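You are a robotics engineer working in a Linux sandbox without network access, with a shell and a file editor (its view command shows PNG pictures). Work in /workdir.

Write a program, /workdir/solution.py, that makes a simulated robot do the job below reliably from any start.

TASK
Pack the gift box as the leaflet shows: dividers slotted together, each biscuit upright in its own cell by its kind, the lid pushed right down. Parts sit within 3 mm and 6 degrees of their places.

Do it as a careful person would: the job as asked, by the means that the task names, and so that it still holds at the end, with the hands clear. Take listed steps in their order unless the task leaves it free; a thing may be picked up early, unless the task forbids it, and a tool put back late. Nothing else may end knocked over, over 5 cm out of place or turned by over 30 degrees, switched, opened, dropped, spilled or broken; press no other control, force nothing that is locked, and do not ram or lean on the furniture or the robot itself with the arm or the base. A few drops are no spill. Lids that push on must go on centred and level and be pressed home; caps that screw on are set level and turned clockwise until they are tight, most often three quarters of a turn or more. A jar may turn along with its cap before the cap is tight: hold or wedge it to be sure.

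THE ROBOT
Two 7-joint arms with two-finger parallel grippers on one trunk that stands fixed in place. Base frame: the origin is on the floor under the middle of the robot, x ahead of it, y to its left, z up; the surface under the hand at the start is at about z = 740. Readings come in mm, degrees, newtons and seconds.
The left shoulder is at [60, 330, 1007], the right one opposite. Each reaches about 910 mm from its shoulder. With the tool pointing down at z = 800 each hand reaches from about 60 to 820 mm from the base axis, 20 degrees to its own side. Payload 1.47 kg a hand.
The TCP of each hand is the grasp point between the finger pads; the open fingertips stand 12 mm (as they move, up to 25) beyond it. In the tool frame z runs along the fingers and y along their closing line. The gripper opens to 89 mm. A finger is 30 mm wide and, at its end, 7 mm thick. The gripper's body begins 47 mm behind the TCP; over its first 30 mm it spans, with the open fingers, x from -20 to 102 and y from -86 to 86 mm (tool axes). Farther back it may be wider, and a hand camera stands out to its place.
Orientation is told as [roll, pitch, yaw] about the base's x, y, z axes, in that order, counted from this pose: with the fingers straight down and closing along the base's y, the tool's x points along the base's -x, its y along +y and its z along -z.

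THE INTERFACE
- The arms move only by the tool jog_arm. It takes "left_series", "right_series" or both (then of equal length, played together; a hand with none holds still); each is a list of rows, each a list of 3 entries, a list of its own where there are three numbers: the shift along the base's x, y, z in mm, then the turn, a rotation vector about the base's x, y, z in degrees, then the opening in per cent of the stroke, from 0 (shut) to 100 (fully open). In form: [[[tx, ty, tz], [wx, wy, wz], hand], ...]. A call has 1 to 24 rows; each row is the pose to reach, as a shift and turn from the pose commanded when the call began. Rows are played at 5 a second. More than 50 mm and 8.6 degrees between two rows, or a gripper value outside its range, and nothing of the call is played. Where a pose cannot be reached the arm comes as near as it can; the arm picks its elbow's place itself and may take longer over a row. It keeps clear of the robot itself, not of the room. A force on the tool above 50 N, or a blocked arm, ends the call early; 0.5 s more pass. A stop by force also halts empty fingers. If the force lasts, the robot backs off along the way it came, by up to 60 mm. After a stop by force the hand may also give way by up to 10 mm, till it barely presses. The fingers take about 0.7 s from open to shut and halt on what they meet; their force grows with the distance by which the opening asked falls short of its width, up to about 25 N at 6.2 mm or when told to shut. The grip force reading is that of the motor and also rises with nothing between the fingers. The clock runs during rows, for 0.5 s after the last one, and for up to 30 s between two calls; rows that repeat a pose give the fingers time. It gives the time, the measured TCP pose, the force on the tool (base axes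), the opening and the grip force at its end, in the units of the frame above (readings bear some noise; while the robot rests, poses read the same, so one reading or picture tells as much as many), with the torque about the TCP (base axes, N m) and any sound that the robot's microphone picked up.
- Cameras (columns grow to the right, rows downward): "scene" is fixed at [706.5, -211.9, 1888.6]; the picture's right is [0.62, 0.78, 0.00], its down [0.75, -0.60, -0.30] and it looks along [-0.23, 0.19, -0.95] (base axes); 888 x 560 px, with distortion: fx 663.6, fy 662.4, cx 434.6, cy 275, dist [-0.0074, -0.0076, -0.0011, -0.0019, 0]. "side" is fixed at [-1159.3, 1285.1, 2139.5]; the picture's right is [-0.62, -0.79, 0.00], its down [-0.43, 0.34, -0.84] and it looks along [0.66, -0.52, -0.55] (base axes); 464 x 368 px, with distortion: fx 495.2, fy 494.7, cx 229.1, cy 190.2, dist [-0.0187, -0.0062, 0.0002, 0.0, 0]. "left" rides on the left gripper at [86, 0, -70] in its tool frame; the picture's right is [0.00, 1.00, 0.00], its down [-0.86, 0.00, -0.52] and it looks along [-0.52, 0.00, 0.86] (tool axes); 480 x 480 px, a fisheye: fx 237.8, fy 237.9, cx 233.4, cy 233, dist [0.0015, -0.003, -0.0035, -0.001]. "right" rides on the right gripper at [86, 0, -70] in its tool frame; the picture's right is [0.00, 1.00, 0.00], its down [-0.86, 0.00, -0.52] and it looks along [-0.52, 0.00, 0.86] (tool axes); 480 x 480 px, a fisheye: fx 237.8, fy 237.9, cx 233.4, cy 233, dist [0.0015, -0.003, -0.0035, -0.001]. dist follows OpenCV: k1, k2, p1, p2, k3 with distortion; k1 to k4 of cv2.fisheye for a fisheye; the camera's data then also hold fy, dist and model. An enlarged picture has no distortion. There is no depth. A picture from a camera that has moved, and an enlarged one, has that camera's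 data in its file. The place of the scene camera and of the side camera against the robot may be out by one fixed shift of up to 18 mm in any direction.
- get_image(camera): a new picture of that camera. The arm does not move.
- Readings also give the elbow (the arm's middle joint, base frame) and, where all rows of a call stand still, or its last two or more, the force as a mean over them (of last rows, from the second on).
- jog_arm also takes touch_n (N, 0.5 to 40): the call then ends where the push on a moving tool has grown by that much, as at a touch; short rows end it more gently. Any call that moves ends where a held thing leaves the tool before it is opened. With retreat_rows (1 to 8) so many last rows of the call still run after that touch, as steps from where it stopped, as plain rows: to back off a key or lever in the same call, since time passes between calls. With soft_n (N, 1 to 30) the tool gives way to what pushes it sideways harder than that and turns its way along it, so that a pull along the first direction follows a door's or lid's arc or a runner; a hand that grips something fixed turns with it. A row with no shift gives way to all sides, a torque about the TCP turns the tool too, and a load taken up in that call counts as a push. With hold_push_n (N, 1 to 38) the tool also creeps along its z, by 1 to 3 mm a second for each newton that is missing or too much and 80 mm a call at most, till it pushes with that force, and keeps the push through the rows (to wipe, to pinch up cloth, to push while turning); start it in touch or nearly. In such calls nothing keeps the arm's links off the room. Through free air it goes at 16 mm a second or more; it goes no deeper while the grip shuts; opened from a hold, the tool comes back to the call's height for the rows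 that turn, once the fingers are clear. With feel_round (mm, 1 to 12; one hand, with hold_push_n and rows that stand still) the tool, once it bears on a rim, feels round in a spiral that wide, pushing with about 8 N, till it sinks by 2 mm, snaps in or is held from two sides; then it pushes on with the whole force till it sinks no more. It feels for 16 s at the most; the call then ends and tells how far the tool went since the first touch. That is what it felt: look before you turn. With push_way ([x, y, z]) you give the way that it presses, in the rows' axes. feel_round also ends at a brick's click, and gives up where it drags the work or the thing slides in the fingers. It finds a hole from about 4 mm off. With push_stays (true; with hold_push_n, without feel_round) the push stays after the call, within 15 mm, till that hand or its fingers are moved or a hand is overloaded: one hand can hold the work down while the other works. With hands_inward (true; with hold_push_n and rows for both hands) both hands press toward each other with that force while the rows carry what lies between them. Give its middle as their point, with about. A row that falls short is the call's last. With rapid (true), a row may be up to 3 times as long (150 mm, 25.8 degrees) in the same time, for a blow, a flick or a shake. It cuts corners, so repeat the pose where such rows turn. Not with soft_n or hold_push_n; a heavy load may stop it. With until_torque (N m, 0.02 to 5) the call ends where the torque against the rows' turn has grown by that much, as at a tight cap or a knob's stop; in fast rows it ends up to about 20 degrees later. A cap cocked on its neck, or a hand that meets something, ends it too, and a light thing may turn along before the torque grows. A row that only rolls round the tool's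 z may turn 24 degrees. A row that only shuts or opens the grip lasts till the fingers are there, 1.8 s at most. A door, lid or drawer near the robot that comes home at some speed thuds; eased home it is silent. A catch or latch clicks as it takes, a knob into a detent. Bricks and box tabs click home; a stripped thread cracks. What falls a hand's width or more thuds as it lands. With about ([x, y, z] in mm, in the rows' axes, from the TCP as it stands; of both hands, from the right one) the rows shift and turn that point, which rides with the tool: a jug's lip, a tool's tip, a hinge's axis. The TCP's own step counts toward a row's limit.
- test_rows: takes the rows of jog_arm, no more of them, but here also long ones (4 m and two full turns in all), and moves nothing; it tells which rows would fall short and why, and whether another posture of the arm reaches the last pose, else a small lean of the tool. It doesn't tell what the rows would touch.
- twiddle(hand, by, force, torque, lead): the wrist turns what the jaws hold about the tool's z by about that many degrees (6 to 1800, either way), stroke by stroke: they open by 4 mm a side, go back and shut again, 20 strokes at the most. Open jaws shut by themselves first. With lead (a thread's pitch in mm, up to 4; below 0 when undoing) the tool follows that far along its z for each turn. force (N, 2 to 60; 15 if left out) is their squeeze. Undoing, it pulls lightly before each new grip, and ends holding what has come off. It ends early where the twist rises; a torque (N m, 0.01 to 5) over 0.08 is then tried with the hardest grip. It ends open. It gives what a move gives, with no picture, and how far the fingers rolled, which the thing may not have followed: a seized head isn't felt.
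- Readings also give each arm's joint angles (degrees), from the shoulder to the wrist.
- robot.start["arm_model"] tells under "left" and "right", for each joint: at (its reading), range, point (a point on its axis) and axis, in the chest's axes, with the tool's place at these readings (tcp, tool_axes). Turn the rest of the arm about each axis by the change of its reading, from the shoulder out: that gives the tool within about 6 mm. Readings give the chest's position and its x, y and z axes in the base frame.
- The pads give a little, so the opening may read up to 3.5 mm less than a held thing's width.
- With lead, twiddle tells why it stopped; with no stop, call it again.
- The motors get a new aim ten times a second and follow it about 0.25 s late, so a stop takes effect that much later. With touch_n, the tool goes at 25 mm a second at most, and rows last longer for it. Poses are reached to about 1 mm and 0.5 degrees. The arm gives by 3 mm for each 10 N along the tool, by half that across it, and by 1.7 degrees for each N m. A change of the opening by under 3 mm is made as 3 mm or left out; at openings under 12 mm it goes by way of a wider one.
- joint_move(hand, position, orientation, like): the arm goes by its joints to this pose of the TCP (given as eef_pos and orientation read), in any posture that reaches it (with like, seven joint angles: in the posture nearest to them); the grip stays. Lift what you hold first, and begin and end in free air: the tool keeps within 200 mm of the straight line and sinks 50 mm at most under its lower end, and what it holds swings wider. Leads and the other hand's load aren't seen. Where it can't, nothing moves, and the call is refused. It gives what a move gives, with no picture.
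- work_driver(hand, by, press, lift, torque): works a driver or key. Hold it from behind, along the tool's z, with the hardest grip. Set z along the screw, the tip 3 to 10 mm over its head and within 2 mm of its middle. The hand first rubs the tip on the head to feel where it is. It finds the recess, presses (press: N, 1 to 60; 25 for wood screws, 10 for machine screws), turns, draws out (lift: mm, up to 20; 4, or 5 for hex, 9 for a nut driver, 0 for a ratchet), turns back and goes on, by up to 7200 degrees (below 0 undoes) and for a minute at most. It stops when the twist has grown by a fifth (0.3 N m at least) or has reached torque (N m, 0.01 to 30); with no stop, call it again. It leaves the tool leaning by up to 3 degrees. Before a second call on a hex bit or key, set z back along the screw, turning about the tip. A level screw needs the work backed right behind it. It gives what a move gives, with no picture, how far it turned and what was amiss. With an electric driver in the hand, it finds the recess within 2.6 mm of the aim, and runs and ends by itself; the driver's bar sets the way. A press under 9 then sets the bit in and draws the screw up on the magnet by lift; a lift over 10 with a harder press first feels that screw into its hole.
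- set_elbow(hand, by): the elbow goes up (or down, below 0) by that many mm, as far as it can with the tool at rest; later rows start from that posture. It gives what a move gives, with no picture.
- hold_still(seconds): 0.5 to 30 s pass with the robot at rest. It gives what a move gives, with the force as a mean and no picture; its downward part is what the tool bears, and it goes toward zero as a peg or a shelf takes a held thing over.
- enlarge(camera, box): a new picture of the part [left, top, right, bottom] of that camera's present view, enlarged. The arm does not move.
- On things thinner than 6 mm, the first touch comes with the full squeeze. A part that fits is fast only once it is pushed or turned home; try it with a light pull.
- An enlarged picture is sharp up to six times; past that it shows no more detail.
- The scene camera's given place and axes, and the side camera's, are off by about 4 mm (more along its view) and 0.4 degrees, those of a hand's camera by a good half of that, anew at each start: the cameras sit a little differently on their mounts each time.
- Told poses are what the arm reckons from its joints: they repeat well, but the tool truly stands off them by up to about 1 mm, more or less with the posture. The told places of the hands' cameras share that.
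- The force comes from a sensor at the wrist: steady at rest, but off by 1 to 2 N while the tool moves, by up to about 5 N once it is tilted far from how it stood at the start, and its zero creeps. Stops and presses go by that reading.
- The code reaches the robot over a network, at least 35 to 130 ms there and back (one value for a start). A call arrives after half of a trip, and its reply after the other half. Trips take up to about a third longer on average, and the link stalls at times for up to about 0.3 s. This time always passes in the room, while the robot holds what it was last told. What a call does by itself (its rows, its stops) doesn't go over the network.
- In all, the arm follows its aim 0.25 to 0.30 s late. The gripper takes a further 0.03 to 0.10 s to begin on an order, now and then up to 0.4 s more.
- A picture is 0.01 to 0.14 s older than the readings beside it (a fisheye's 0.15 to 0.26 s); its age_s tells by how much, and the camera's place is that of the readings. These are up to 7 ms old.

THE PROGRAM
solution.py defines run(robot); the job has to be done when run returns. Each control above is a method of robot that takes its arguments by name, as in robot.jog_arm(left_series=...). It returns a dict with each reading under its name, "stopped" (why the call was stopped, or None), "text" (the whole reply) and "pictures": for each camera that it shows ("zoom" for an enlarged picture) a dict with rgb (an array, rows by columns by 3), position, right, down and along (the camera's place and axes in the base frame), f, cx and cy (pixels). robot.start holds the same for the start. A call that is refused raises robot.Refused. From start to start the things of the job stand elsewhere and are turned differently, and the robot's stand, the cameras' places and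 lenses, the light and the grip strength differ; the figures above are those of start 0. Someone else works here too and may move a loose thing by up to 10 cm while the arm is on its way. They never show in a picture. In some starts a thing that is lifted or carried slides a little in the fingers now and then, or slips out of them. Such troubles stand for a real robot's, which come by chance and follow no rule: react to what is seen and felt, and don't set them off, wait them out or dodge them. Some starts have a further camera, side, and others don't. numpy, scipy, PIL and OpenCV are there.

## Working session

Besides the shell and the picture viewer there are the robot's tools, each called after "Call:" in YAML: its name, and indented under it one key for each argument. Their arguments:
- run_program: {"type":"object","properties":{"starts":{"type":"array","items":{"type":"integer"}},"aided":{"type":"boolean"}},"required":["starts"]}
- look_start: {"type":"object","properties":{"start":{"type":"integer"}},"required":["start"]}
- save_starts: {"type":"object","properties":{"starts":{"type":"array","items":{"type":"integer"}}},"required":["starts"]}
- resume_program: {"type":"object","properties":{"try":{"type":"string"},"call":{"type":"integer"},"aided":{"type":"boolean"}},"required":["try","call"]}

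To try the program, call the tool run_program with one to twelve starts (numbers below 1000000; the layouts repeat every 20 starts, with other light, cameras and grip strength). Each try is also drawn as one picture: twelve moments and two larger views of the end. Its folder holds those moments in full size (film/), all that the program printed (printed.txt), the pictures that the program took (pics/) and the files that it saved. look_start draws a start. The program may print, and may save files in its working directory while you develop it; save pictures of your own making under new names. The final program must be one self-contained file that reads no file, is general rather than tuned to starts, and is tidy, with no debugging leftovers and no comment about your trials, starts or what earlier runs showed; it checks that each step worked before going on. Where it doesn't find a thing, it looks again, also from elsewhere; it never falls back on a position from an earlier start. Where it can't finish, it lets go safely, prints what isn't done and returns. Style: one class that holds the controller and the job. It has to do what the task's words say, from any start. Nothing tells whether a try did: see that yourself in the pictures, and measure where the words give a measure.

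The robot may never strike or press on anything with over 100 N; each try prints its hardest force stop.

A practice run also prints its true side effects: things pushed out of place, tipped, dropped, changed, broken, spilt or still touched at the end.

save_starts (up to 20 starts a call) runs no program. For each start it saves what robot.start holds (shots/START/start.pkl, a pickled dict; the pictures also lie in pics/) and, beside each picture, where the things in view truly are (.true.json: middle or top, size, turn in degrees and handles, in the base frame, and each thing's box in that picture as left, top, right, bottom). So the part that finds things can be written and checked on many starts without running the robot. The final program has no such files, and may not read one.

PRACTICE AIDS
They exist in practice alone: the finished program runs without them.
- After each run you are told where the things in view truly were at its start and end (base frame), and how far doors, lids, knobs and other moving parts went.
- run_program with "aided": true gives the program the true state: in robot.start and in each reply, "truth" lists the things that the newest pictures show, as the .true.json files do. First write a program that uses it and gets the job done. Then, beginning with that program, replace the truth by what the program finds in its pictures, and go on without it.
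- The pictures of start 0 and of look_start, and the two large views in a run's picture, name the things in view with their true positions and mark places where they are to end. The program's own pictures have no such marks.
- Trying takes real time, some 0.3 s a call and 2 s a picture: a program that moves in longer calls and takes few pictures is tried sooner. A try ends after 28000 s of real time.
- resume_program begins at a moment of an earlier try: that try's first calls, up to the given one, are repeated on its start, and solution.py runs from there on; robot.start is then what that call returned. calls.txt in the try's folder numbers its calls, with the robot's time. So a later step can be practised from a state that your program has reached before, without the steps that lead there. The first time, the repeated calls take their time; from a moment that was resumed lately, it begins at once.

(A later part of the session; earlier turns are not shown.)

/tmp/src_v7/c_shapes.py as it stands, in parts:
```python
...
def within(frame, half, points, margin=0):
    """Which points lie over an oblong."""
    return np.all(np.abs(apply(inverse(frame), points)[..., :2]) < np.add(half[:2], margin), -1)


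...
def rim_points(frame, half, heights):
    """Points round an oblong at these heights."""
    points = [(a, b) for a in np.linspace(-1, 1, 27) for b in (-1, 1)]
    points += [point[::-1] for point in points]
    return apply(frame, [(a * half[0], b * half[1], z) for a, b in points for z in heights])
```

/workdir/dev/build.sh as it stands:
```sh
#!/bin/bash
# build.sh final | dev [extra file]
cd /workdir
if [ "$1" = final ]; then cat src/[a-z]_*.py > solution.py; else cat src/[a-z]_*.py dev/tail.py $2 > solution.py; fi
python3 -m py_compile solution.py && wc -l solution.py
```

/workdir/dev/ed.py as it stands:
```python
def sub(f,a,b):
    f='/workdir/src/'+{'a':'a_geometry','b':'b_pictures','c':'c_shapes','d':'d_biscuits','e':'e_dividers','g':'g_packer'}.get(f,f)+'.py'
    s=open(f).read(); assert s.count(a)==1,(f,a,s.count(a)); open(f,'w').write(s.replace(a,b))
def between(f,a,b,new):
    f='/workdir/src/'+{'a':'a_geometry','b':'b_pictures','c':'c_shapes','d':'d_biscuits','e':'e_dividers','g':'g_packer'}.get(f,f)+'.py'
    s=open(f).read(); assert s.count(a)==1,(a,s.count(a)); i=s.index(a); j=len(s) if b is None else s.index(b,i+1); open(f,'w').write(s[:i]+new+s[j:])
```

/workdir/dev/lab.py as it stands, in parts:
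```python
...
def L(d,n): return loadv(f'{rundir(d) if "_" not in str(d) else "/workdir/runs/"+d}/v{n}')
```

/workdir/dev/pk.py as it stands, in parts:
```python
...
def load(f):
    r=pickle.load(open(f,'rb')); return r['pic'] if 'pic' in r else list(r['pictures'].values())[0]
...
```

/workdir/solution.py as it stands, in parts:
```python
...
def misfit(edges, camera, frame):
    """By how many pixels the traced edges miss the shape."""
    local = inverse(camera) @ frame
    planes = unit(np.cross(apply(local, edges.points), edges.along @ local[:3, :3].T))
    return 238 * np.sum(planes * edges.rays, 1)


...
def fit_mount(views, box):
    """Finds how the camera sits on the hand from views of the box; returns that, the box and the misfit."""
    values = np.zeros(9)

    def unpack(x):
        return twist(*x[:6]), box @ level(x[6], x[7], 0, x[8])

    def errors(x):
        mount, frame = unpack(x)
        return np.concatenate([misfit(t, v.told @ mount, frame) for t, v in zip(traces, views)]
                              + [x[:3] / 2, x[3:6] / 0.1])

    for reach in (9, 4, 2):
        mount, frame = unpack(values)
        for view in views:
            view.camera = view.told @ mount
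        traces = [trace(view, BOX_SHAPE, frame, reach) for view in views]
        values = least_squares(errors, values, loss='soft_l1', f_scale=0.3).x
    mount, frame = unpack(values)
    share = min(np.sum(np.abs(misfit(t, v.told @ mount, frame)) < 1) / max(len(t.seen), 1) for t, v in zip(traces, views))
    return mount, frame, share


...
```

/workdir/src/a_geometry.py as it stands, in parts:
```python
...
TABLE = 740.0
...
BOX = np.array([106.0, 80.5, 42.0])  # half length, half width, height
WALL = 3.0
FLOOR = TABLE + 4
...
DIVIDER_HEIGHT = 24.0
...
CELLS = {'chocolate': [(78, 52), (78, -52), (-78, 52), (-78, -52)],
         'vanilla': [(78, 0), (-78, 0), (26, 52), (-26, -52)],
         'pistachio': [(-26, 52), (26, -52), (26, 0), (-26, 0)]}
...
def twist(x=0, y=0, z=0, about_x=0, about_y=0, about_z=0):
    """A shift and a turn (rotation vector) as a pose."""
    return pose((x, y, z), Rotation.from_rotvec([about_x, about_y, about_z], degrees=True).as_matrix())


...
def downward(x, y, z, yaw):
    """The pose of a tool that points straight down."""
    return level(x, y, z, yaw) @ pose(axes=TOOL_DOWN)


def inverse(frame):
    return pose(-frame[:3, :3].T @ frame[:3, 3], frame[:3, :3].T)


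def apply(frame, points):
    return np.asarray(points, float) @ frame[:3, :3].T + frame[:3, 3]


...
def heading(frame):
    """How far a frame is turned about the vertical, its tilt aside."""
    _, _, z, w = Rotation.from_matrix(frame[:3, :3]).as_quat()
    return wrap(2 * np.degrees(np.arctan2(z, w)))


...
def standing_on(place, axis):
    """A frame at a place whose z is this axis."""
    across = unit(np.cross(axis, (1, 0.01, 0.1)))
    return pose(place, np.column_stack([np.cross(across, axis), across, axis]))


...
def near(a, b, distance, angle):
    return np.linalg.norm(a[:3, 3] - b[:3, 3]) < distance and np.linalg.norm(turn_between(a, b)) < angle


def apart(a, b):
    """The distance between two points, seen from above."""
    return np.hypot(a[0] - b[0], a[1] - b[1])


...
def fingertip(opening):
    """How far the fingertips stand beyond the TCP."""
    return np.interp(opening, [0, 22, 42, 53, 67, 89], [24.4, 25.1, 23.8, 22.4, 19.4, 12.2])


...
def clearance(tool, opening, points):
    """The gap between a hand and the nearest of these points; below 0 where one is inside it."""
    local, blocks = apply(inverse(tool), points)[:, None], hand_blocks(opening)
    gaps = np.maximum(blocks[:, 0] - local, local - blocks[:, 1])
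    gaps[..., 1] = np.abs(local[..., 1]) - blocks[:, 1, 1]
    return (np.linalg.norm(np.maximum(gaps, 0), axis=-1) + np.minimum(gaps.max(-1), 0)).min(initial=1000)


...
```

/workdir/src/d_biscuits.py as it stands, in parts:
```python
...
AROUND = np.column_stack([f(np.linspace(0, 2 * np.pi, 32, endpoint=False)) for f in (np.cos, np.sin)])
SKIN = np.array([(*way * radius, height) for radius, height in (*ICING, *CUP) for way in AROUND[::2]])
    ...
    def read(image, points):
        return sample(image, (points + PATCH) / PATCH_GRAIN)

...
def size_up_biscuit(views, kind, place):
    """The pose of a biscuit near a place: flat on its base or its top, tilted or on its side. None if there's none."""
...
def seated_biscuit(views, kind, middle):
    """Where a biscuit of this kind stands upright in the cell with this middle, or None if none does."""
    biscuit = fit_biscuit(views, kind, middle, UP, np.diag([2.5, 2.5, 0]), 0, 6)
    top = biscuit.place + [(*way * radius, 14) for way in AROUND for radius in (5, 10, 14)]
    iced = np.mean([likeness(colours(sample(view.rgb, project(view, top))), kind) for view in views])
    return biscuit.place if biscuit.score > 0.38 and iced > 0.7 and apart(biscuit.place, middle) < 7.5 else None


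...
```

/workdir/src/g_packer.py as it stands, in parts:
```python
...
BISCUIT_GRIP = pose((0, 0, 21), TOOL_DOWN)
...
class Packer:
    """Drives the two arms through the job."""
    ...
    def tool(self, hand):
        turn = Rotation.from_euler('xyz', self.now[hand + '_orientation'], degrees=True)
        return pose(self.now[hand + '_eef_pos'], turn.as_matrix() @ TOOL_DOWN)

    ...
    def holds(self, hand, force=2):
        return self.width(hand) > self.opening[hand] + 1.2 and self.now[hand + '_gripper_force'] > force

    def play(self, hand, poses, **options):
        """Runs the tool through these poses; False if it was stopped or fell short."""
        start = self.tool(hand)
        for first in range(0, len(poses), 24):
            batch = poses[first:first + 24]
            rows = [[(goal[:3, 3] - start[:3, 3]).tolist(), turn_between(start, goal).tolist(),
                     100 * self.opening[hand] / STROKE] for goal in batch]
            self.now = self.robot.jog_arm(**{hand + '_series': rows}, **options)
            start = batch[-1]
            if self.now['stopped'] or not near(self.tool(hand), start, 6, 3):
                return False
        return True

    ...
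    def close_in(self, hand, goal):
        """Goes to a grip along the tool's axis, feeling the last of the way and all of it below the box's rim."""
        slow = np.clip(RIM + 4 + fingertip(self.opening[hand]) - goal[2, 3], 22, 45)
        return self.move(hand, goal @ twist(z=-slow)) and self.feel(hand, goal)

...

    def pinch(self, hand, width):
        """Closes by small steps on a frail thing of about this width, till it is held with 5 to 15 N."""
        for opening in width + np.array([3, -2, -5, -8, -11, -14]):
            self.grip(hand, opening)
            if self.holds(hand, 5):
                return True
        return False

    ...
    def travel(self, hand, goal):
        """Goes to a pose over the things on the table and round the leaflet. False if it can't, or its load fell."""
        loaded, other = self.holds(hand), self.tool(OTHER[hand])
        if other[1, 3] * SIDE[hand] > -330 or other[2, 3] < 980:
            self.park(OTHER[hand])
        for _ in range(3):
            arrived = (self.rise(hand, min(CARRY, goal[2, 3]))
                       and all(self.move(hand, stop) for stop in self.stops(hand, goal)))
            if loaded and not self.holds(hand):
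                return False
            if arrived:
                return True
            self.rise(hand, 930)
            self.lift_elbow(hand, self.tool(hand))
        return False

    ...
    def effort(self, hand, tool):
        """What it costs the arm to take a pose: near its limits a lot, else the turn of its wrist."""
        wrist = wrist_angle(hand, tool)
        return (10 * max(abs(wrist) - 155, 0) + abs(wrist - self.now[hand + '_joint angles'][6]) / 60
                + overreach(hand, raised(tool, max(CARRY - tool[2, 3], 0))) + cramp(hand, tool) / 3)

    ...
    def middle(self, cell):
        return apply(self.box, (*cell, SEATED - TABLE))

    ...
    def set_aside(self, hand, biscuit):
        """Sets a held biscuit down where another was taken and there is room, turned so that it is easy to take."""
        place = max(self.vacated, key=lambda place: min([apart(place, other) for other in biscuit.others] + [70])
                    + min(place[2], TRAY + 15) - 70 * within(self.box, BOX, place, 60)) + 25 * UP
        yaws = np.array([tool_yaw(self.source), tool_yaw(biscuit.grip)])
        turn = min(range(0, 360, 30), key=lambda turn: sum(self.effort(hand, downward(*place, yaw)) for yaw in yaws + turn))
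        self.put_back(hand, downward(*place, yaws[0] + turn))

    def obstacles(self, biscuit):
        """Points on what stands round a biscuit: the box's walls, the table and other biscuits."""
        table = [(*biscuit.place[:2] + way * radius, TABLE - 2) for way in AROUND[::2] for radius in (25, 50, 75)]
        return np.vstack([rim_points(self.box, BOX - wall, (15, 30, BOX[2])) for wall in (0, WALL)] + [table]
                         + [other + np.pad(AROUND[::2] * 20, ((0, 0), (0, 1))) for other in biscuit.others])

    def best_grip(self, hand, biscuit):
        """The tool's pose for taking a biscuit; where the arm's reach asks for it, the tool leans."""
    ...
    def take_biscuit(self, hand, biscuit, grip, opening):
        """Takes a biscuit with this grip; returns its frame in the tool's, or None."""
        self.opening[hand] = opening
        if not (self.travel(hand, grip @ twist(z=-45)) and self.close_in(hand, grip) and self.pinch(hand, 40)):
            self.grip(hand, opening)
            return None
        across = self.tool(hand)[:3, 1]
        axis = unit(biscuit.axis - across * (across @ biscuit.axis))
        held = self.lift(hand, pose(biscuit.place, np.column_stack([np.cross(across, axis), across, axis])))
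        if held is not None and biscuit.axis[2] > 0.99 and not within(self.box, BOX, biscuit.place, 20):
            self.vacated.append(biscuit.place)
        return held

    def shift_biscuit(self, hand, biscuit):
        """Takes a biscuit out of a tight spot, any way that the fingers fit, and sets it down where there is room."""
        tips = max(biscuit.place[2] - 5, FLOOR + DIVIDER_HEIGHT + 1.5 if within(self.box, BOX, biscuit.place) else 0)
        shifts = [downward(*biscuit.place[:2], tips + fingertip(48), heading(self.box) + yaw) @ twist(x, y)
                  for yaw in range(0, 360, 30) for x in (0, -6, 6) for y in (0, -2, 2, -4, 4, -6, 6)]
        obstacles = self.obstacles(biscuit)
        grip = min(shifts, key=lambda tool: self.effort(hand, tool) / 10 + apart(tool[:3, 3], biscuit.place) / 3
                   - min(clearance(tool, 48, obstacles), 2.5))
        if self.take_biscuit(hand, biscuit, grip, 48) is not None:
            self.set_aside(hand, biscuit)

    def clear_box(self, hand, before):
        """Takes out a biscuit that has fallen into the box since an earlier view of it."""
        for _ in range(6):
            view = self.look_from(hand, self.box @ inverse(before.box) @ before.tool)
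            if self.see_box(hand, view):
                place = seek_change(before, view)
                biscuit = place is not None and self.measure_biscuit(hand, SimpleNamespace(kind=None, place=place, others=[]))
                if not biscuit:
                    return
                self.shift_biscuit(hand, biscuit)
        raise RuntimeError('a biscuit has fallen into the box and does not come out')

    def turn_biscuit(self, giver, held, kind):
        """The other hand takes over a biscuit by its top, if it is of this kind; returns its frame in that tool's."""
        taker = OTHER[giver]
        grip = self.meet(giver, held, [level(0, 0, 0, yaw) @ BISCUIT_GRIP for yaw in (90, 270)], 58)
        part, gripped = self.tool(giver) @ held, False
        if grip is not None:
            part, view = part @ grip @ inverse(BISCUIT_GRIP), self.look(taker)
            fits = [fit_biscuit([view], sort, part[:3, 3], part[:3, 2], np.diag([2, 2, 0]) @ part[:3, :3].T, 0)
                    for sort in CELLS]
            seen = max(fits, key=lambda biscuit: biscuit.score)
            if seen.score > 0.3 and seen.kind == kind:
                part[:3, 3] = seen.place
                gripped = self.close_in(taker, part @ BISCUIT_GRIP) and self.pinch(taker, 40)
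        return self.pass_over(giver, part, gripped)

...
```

```bash
cd /workdir; cp -r src /tmp/src_v8; cat > /tmp/e1.py <<'EOF'
exec(open('/workdir/dev/ed.py').read())
sub('g', '''        """Runs the tool through these poses; False if it was stopped or fell short."""
        start = self.tool(hand)
''', '''        """Runs the tool through these poses; False if it was stopped or fell short.

        A biscuit that comes loose may still hang between the fingers, so they close on it again."""
        start, loaded = self.tool(hand), self.holds(hand)
''')
sub('g', '''            if self.now['stopped'] or not near(self.tool(hand), start, 6, 3):
                return False
''', '''            if loaded and not self.holds(hand):
                self.pinch(hand, self.opening[hand] - 3)
                return False
            if self.now['stopped'] or not near(self.tool(hand), start, 6, 3):
                return False
''')
sub('g', '''    def pinch(self, hand, width):
        """Closes by small steps on a frail thing of about this width, till it is held with 5 to 15 N."""
        for opening in width + np.array([3, -2, -5, -8, -11, -14]):
''', '''    def pinch(self, hand, first=44):
        """Closes on a biscuit by small steps from this opening on, till it is held with 5 to 17 N."""
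        for opening in np.arange(first, 25, -3):
''')
sub('g', '''self.close_in(taker, part @ BISCUIT_GRIP) and self.pinch(taker, 40)''', '''self.close_in(taker, part @ BISCUIT_GRIP) and self.pinch(taker)''')
sub('g', '''        if not (self.travel(hand, grip @ twist(z=-45)) and self.close_in(hand, grip) and self.pinch(hand, 40)):
''', '''        there = self.travel(hand, grip @ twist(z=-45)) and (self.close_in(hand, grip) or near(self.tool(hand), grip, 5, 3))
        if not (there and self.pinch(hand)):
''')
sub('g', '''        table = [(*biscuit.place[:2] + way * radius, TABLE - 2) for way in AROUND[::2] for radius in (25, 50, 75)]
        return np.vstack([rim_points(self.box, BOX - wall, (15, 30, BOX[2])) for wall in (0, WALL)] + [table]
                         + [other + np.pad(AROUND[::2] * 20, ((0, 0), (0, 1))) for other in biscuit.others])
''', '''        table = [(*biscuit.place[:2] + way * radius, TABLE - 2) for way in AROUND[::2] for radius in (25, 50, 75)]
        packed = [self.middle(cell) for kind in CELLS for cell in CELLS[kind] if (kind, cell) not in self.empty]
        return np.vstack([rim_points(self.box, BOX - wall, (15, 30, BOX[2])) for wall in (0, WALL)] + [table]
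                         + [other + SKIN for other in biscuit.others + packed if apart(other, biscuit.place) < 130])
''')
between('g', '''        tips = max(biscuit.place[2] - 5''', '''    def clear_box(''', '''        tips = max(biscuit.place[2] - 5, FLOOR + DIVIDER_HEIGHT + 1.5 if within(self.box, BOX, biscuit.place) else 0)
        skin, obstacles = apply(standing_on(biscuit.place, biscuit.axis), SKIN), self.obstacles(biscuit)

        def cost(tool):
            inside = 24 - np.abs(apply(inverse(tool), skin[skin[:, 2] > tips - 4])[:, 1]).max(initial=0)
            return (self.effort(hand, tool) / 10 + apart(tool[:3, 3], biscuit.place) / 4 + 2 * abs(tool[:3, 1] @ biscuit.axis)
                    - min(clearance(tool, 48, obstacles), 2.5) - min(inside, 2) / 2)

        grips = [downward(*biscuit.place[:2], tips + fingertip(48), heading(self.box) + yaw) @ twist(x, y)
                 for yaw in range(0, 360, 30) for x in (0, -6, 6) for y in (0, -2, 2, -4, 4, -6, 6)]
        self.take_biscuit(hand, biscuit, min(grips, key=cost), 48)
        if self.holds(hand):
            self.set_aside(hand, biscuit)

''')
EOF
cat dev/ed.py; python3 /tmp/e1.py; sed -n '/def shift_biscuit/,/def turn_biscuit/p' src/g_packer.py; cat dev/lab.py | head -50
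```

```text
def sub(f,a,b):
    f='/workdir/src/'+{'a':'a_geometry','b':'b_pictures','c':'c_shapes','d':'d_biscuits','e':'e_dividers','g':'g_packer'}.get(f,f)+'.py'
    s=open(f).read(); assert s.count(a)==1,(f,a,s.count(a)); open(f,'w').write(s.replace(a,b))
def between(f,a,b,new):
    f='/workdir/src/'+{'a':'a_geometry','b':'b_pictures','c':'c_shapes','d':'d_biscuits','e':'e_dividers','g':'g_packer'}.get(f,f)+'.py'
    s=open(f).read(); assert s.count(a)==1,(a,s.count(a)); i=s.index(a); j=len(s) if b is None else s.index(b,i+1); open(f,'w').write(s[:i]+new+s[j:])
    def shift_biscuit(self, hand, biscuit):
        """Takes a biscuit out of a tight spot, any way that the fingers fit, and sets it down where there is room."""
        tips = max(biscuit.place[2] - 5, FLOOR + DIVIDER_HEIGHT + 1.5 if within(self.box, BOX, biscuit.place) else 0)
        skin, obstacles = apply(standing_on(biscuit.place, biscuit.axis), SKIN), self.obstacles(biscuit)

        def cost(tool):
            inside = 24 - np.abs(apply(inverse(tool), skin[skin[:, 2] > tips - 4])[:, 1]).max(initial=0)
            return (self.effort(hand, tool) / 10 + apart(tool[:3, 3], biscuit.place) / 4 + 2 * abs(tool[:3, 1] @ biscuit.axis)
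                    - min(clearance(tool, 48, obstacles), 2.5) - min(inside, 2) / 2)

        grips = [downward(*biscuit.place[:2], tips + fingertip(48), heading(self.box) + yaw) @ twist(x, y)
                 for yaw in range(0, 360, 30) for x in (0, -6, 6) for y in (0, -2, 2, -4, 4, -6, 6)]
        self.take_biscuit(hand, biscuit, min(grips, key=cost), 48)
        if self.holds(hand):
            self.set_aside(hand, biscuit)

    def clear_box(self, hand, before):
        """Takes out a biscuit that has fallen into the box since an earlier view of it."""
        for _ in range(6):
            view = self.look_from(hand, self.box @ inverse(before.box) @ before.tool)
            if self.see_box(hand, view):
                place = seek_change(before, view)
                biscuit = place is not None and self.measure_biscuit(hand, SimpleNamespace(kind=None, place=place, others=[]))
                if not biscuit:
                    return
                self.shift_biscuit(hand, biscuit)
        raise RuntimeError('a biscuit has fallen into the box and does not come out')

    def turn_biscuit(self, giver, held, kind):
import glob,pickle,sys,time
sys.path.insert(0,'/workdir/dev')
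from mont import mont
for f in sorted(glob.glob('/workdir/src/[a-f]_*.py')): exec(compile(open(f).read(),f,'exec'),globals())
np.set_printoptions(suppress=True,precision=2,linewidth=220)
def rundir(s): return sorted(glob.glob(f'/workdir/runs/*_start{s}'))[-1]
def loadv(f,mount=np.eye(4)):
    d=pickle.load(open(f if f.endswith('.pkl') else f+'.pkl','rb')); h=d['hand']; n=d['now']
    T=pose(n[h+'_eef_pos'],Rotation.from_euler('xyz',n[h+'_orientation'],degrees=True).as_matrix()@TOOL_DOWN)
    v=make_view(d['pic'],T,n[h+'_grip_width'],d.get('mount',mount)); v.truth=d.get('truth'); v.hand=h; v.now=n
    return v
def coll(s,name): return loadv(glob.glob(f'/workdir/runs/01[012]_start{s}')[0]+'/'+name)
def bgr(v,g=0.8): return np.clip(255*(v.rgb[:,:,::-1]/255.)**g,0,255).astype(np.uint8).copy()
def show(ims,cols,size=None): mont(ims,'/workdir/v/m.png',cols,size)
def dots(im,uv,col,k=1,r=1):
    for p in np.reshape(uv,(-1,2)): cv2.circle(im,(int((p[0]+.5)*k*16-8),int((p[1]+.5)*k*16-8)),int(r*16),col,-1,cv2.LINE_AA,4)
def label(im,t): cv2.putText(im,str(t),(3,13),0,0.45,(0,255,255),1); return im
def overlay(v,form,frame,k=1,reach=3):
    im=cv2.resize(bgr(v),None,fx=k,fy=k,interpolation=cv2.INTER_CUBIC)
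    P=np.array([q[0] for q in form.outline(apply(inverse(frame),v.eye))]); dots(im,project(v,apply(frame,P)),(255,0,0),k,0.8)
    t=trace(v,form,frame,reach)
    if len(t.rays): dots(im,project(v,v.eye+100*t.rays@v.camera[:3,:3].T),(0,255,0),k,0.8)
    return im
def old(f,T=None,w=38,mount=np.eye(4)):
    d=pickle.load(open(f+'.pkl','rb')); pic=list(d['pictures'].values())[0]
    R=Rotation.from_matrix(np.column_stack([pic['right'],pic['down'],pic['along']])).as_matrix()
    v=make_view(pic,pose(pic['position'],R)@inverse(pose(CAMERA_PLACE,CAMERA_AXES)),w,mount); v.truth=d.get('truth'); return v
def patch(v,c,half=40,g=0.4):
    a=unit(np.subtract(c,v.eye)); r=unit(np.cross(v.camera[:3,1],a)); d=np.cross(a,r)
    s=np.arange(-half,half,g); return sample(v.rgb,project(v,np.array(c)+s[None,:,None]*r+s[:,None,None]*d))

def L(d,n): return loadv(f'{rundir(d) if "_" not in str(d) else "/workdir/runs/"+d}/v{n}')
```

```bash
cd /workdir; cat > dev/sh.py <<'EOF'
exec(open('/workdir/dev/lab.py').read())
exec(open('/workdir/src/g_packer.py').read())
import re
for run,ns,n_in in (('031_start216',(116,117,118),8),('031_start211',(137,138,139),9),('031_start211',(133,134,135),9),('031_start205',None,0),('031_start212',None,0),('031_start218',None,0)):
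    if ns is None:
        lines=open(f'/workdir/runs/{run}/log.txt').read().split('\n')
        i=[k for k,l in enumerate(lines) if '> shift_biscuit' in l and 'None' in l][0 if '212' in run else -1]
        ns=[int(x) for x in re.findall(r'v(\d+)',lines[i-2])]
    vs=[L(run,n) for n in ns]; d=pickle.load(open(f'/workdir/runs/{run}/v{ns[-1]}.pkl','rb'))
    p=Packer(SimpleNamespace(start=d['now'])); p.box=d['box']; p.leaflet=d['leaflet']
    tr=[t for t in vs[-1].truth if 'biscuit' in t['name'] and within(p.box,BOX,t['centre'])]
    odd=[t for t in tr if t['tilt']>20]
    p.empty=[(k,c) for k,c in p.empty if seated_biscuit(vs[-1:],k,p.middle(c)) is None]
    if not odd: print(run,'not in truth'); 
    line=[l for l in open(f'/workdir/runs/{run}/log.txt') if 'size_up_biscuit [v%d v'%ns[0] in l][0]
    pl=np.array(re.findall(r'\[([\d\. -]+)\]',line)[0].split(),float)
    b=size_up_biscuit(vs,None,pl); b.others=[]
    def take(hand,b,g,o):
        loc=inverse(p.box)@g
        skin=apply(standing_on(b.place,b.axis),SKIN); y=apply(inverse(g),skin[skin[:,2]>765.5])[:,1]
        print(run,len(p.empty),'at',apply(inverse(p.box),b.place).round(1),'axis',(p.box[:3,:3].T@b.axis).round(2),'grip',loc[:3,3].round(1),'closing',loc[:3,1].round(2),'clear %.1f'%clearance(g,48,p.obstacles(b)),'skin %.1f %.1f'%(y.min(),y.max()))
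    p.take_biscuit=take; p.holds=lambda h:False
    t=time.time(); p.shift_biscuit('left',b); print('  %.1fs'%(time.time()-t))
EOF
python3 dev/sh.py
```

```text
031_start216 8 at [ 16.6 -51.7  25.7] axis [-0.88  0.05 -0.48] grip [ 21.3 -47.6  52.5] closing [ 0.87 -0.5   0.  ] clear 1.1 skin -20.6 19.5
  0.3s
031_start211 3 at [27.5  3.8 26.4] axis [-0.95 -0.09  0.3 ] grip [27.5  3.8 52.5] closing [-0.  1.  0.] clear 1.0 skin -20.2 19.9
  0.4s
031_start211 3 at [21.1  3.4 25.5] axis [-0.97 -0.07  0.21] grip [21.1  3.4 52.5] closing [-0.  1.  0.] clear 1.3 skin -20.3 19.9
  0.4s
031_start205 2 at [17.4 -3.8 26.3] axis [-0.95  0.15  0.26] grip [17.4 -3.8 52.5] closing [0. 1. 0.] clear 1.1 skin -20.6 19.9
  0.4s
031_start212 2 at [-24.6   3.7  22.2] axis [ 0.68  0.08 -0.73] grip [-24.6   3.7  52.5] closing [ 1. -0.  0.] clear 3.1 skin -21.0 18.7
  0.4s
031_start218 5 at [41.2 35.9 47.2] axis [ 0.34 -0.65  0.68] grip [41.2 35.9 65.3] closing [0.87 0.5  0.  ] clear 7.0 skin -20.5 20.6
  0.3s
```

```bash
cd /workdir; ls runs/031_start200 | grep -v "^v[0-9]*.pkl"; ls runs/031_start200/film | head -40; ls runs/031_start200/pics | tail -4; tail -3 runs/031_start200/calls.txt; cat runs/031_start200/printed.txt | head
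```

```text
calls.txt
film
film.png
log.txt
pics
printed.txt
solution.py
00_0s.png
01_41s.png
02_66s.png
03_105s.png
04_154s.png
05_193s.png
06_273s.png
07_339s.png
08_467s.png
09_639s.png
10_710s.png
11_792s.png
612_right.json
612_right.png
614_right.json
614_right.png
563 787.6 s get_image
564 788.9 s jog_arm
565 792.1 s jog_arm
```

```bash
cd /workdir; cat > /tmp/e2.py <<'EOF'
exec(open('/workdir/dev/ed.py').read())
sub('c','''returns that, the box and the misfit."""''','''returns that, the box and the share of edges that fit."""''')
EOF
python3 /tmp/e2.py; dev/build.sh final; python3 dev/names.py | grep -v "unused local"; grep -n "open(\|import\|print(" solution.py; awk 'length>130' solution.py | wc -l
```

```text
1533 solution.py
longest line 130
2:from contextlib import suppress
3:from itertools import chain, product
4:from types import SimpleNamespace
6:import cv2
7:import numpy as np
8:from scipy.linalg import block_diag
9:from scipy.optimize import least_squares
10:from scipy.spatial.transform import Rotation
768:            print(f'Not done: {", ".join(self.to_do)} ({trouble}).')
1256:        print('Not done: a divider may lean in its slots.')
1464:                print('Not done: a biscuit may be off the middle of its cell.')
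0
```

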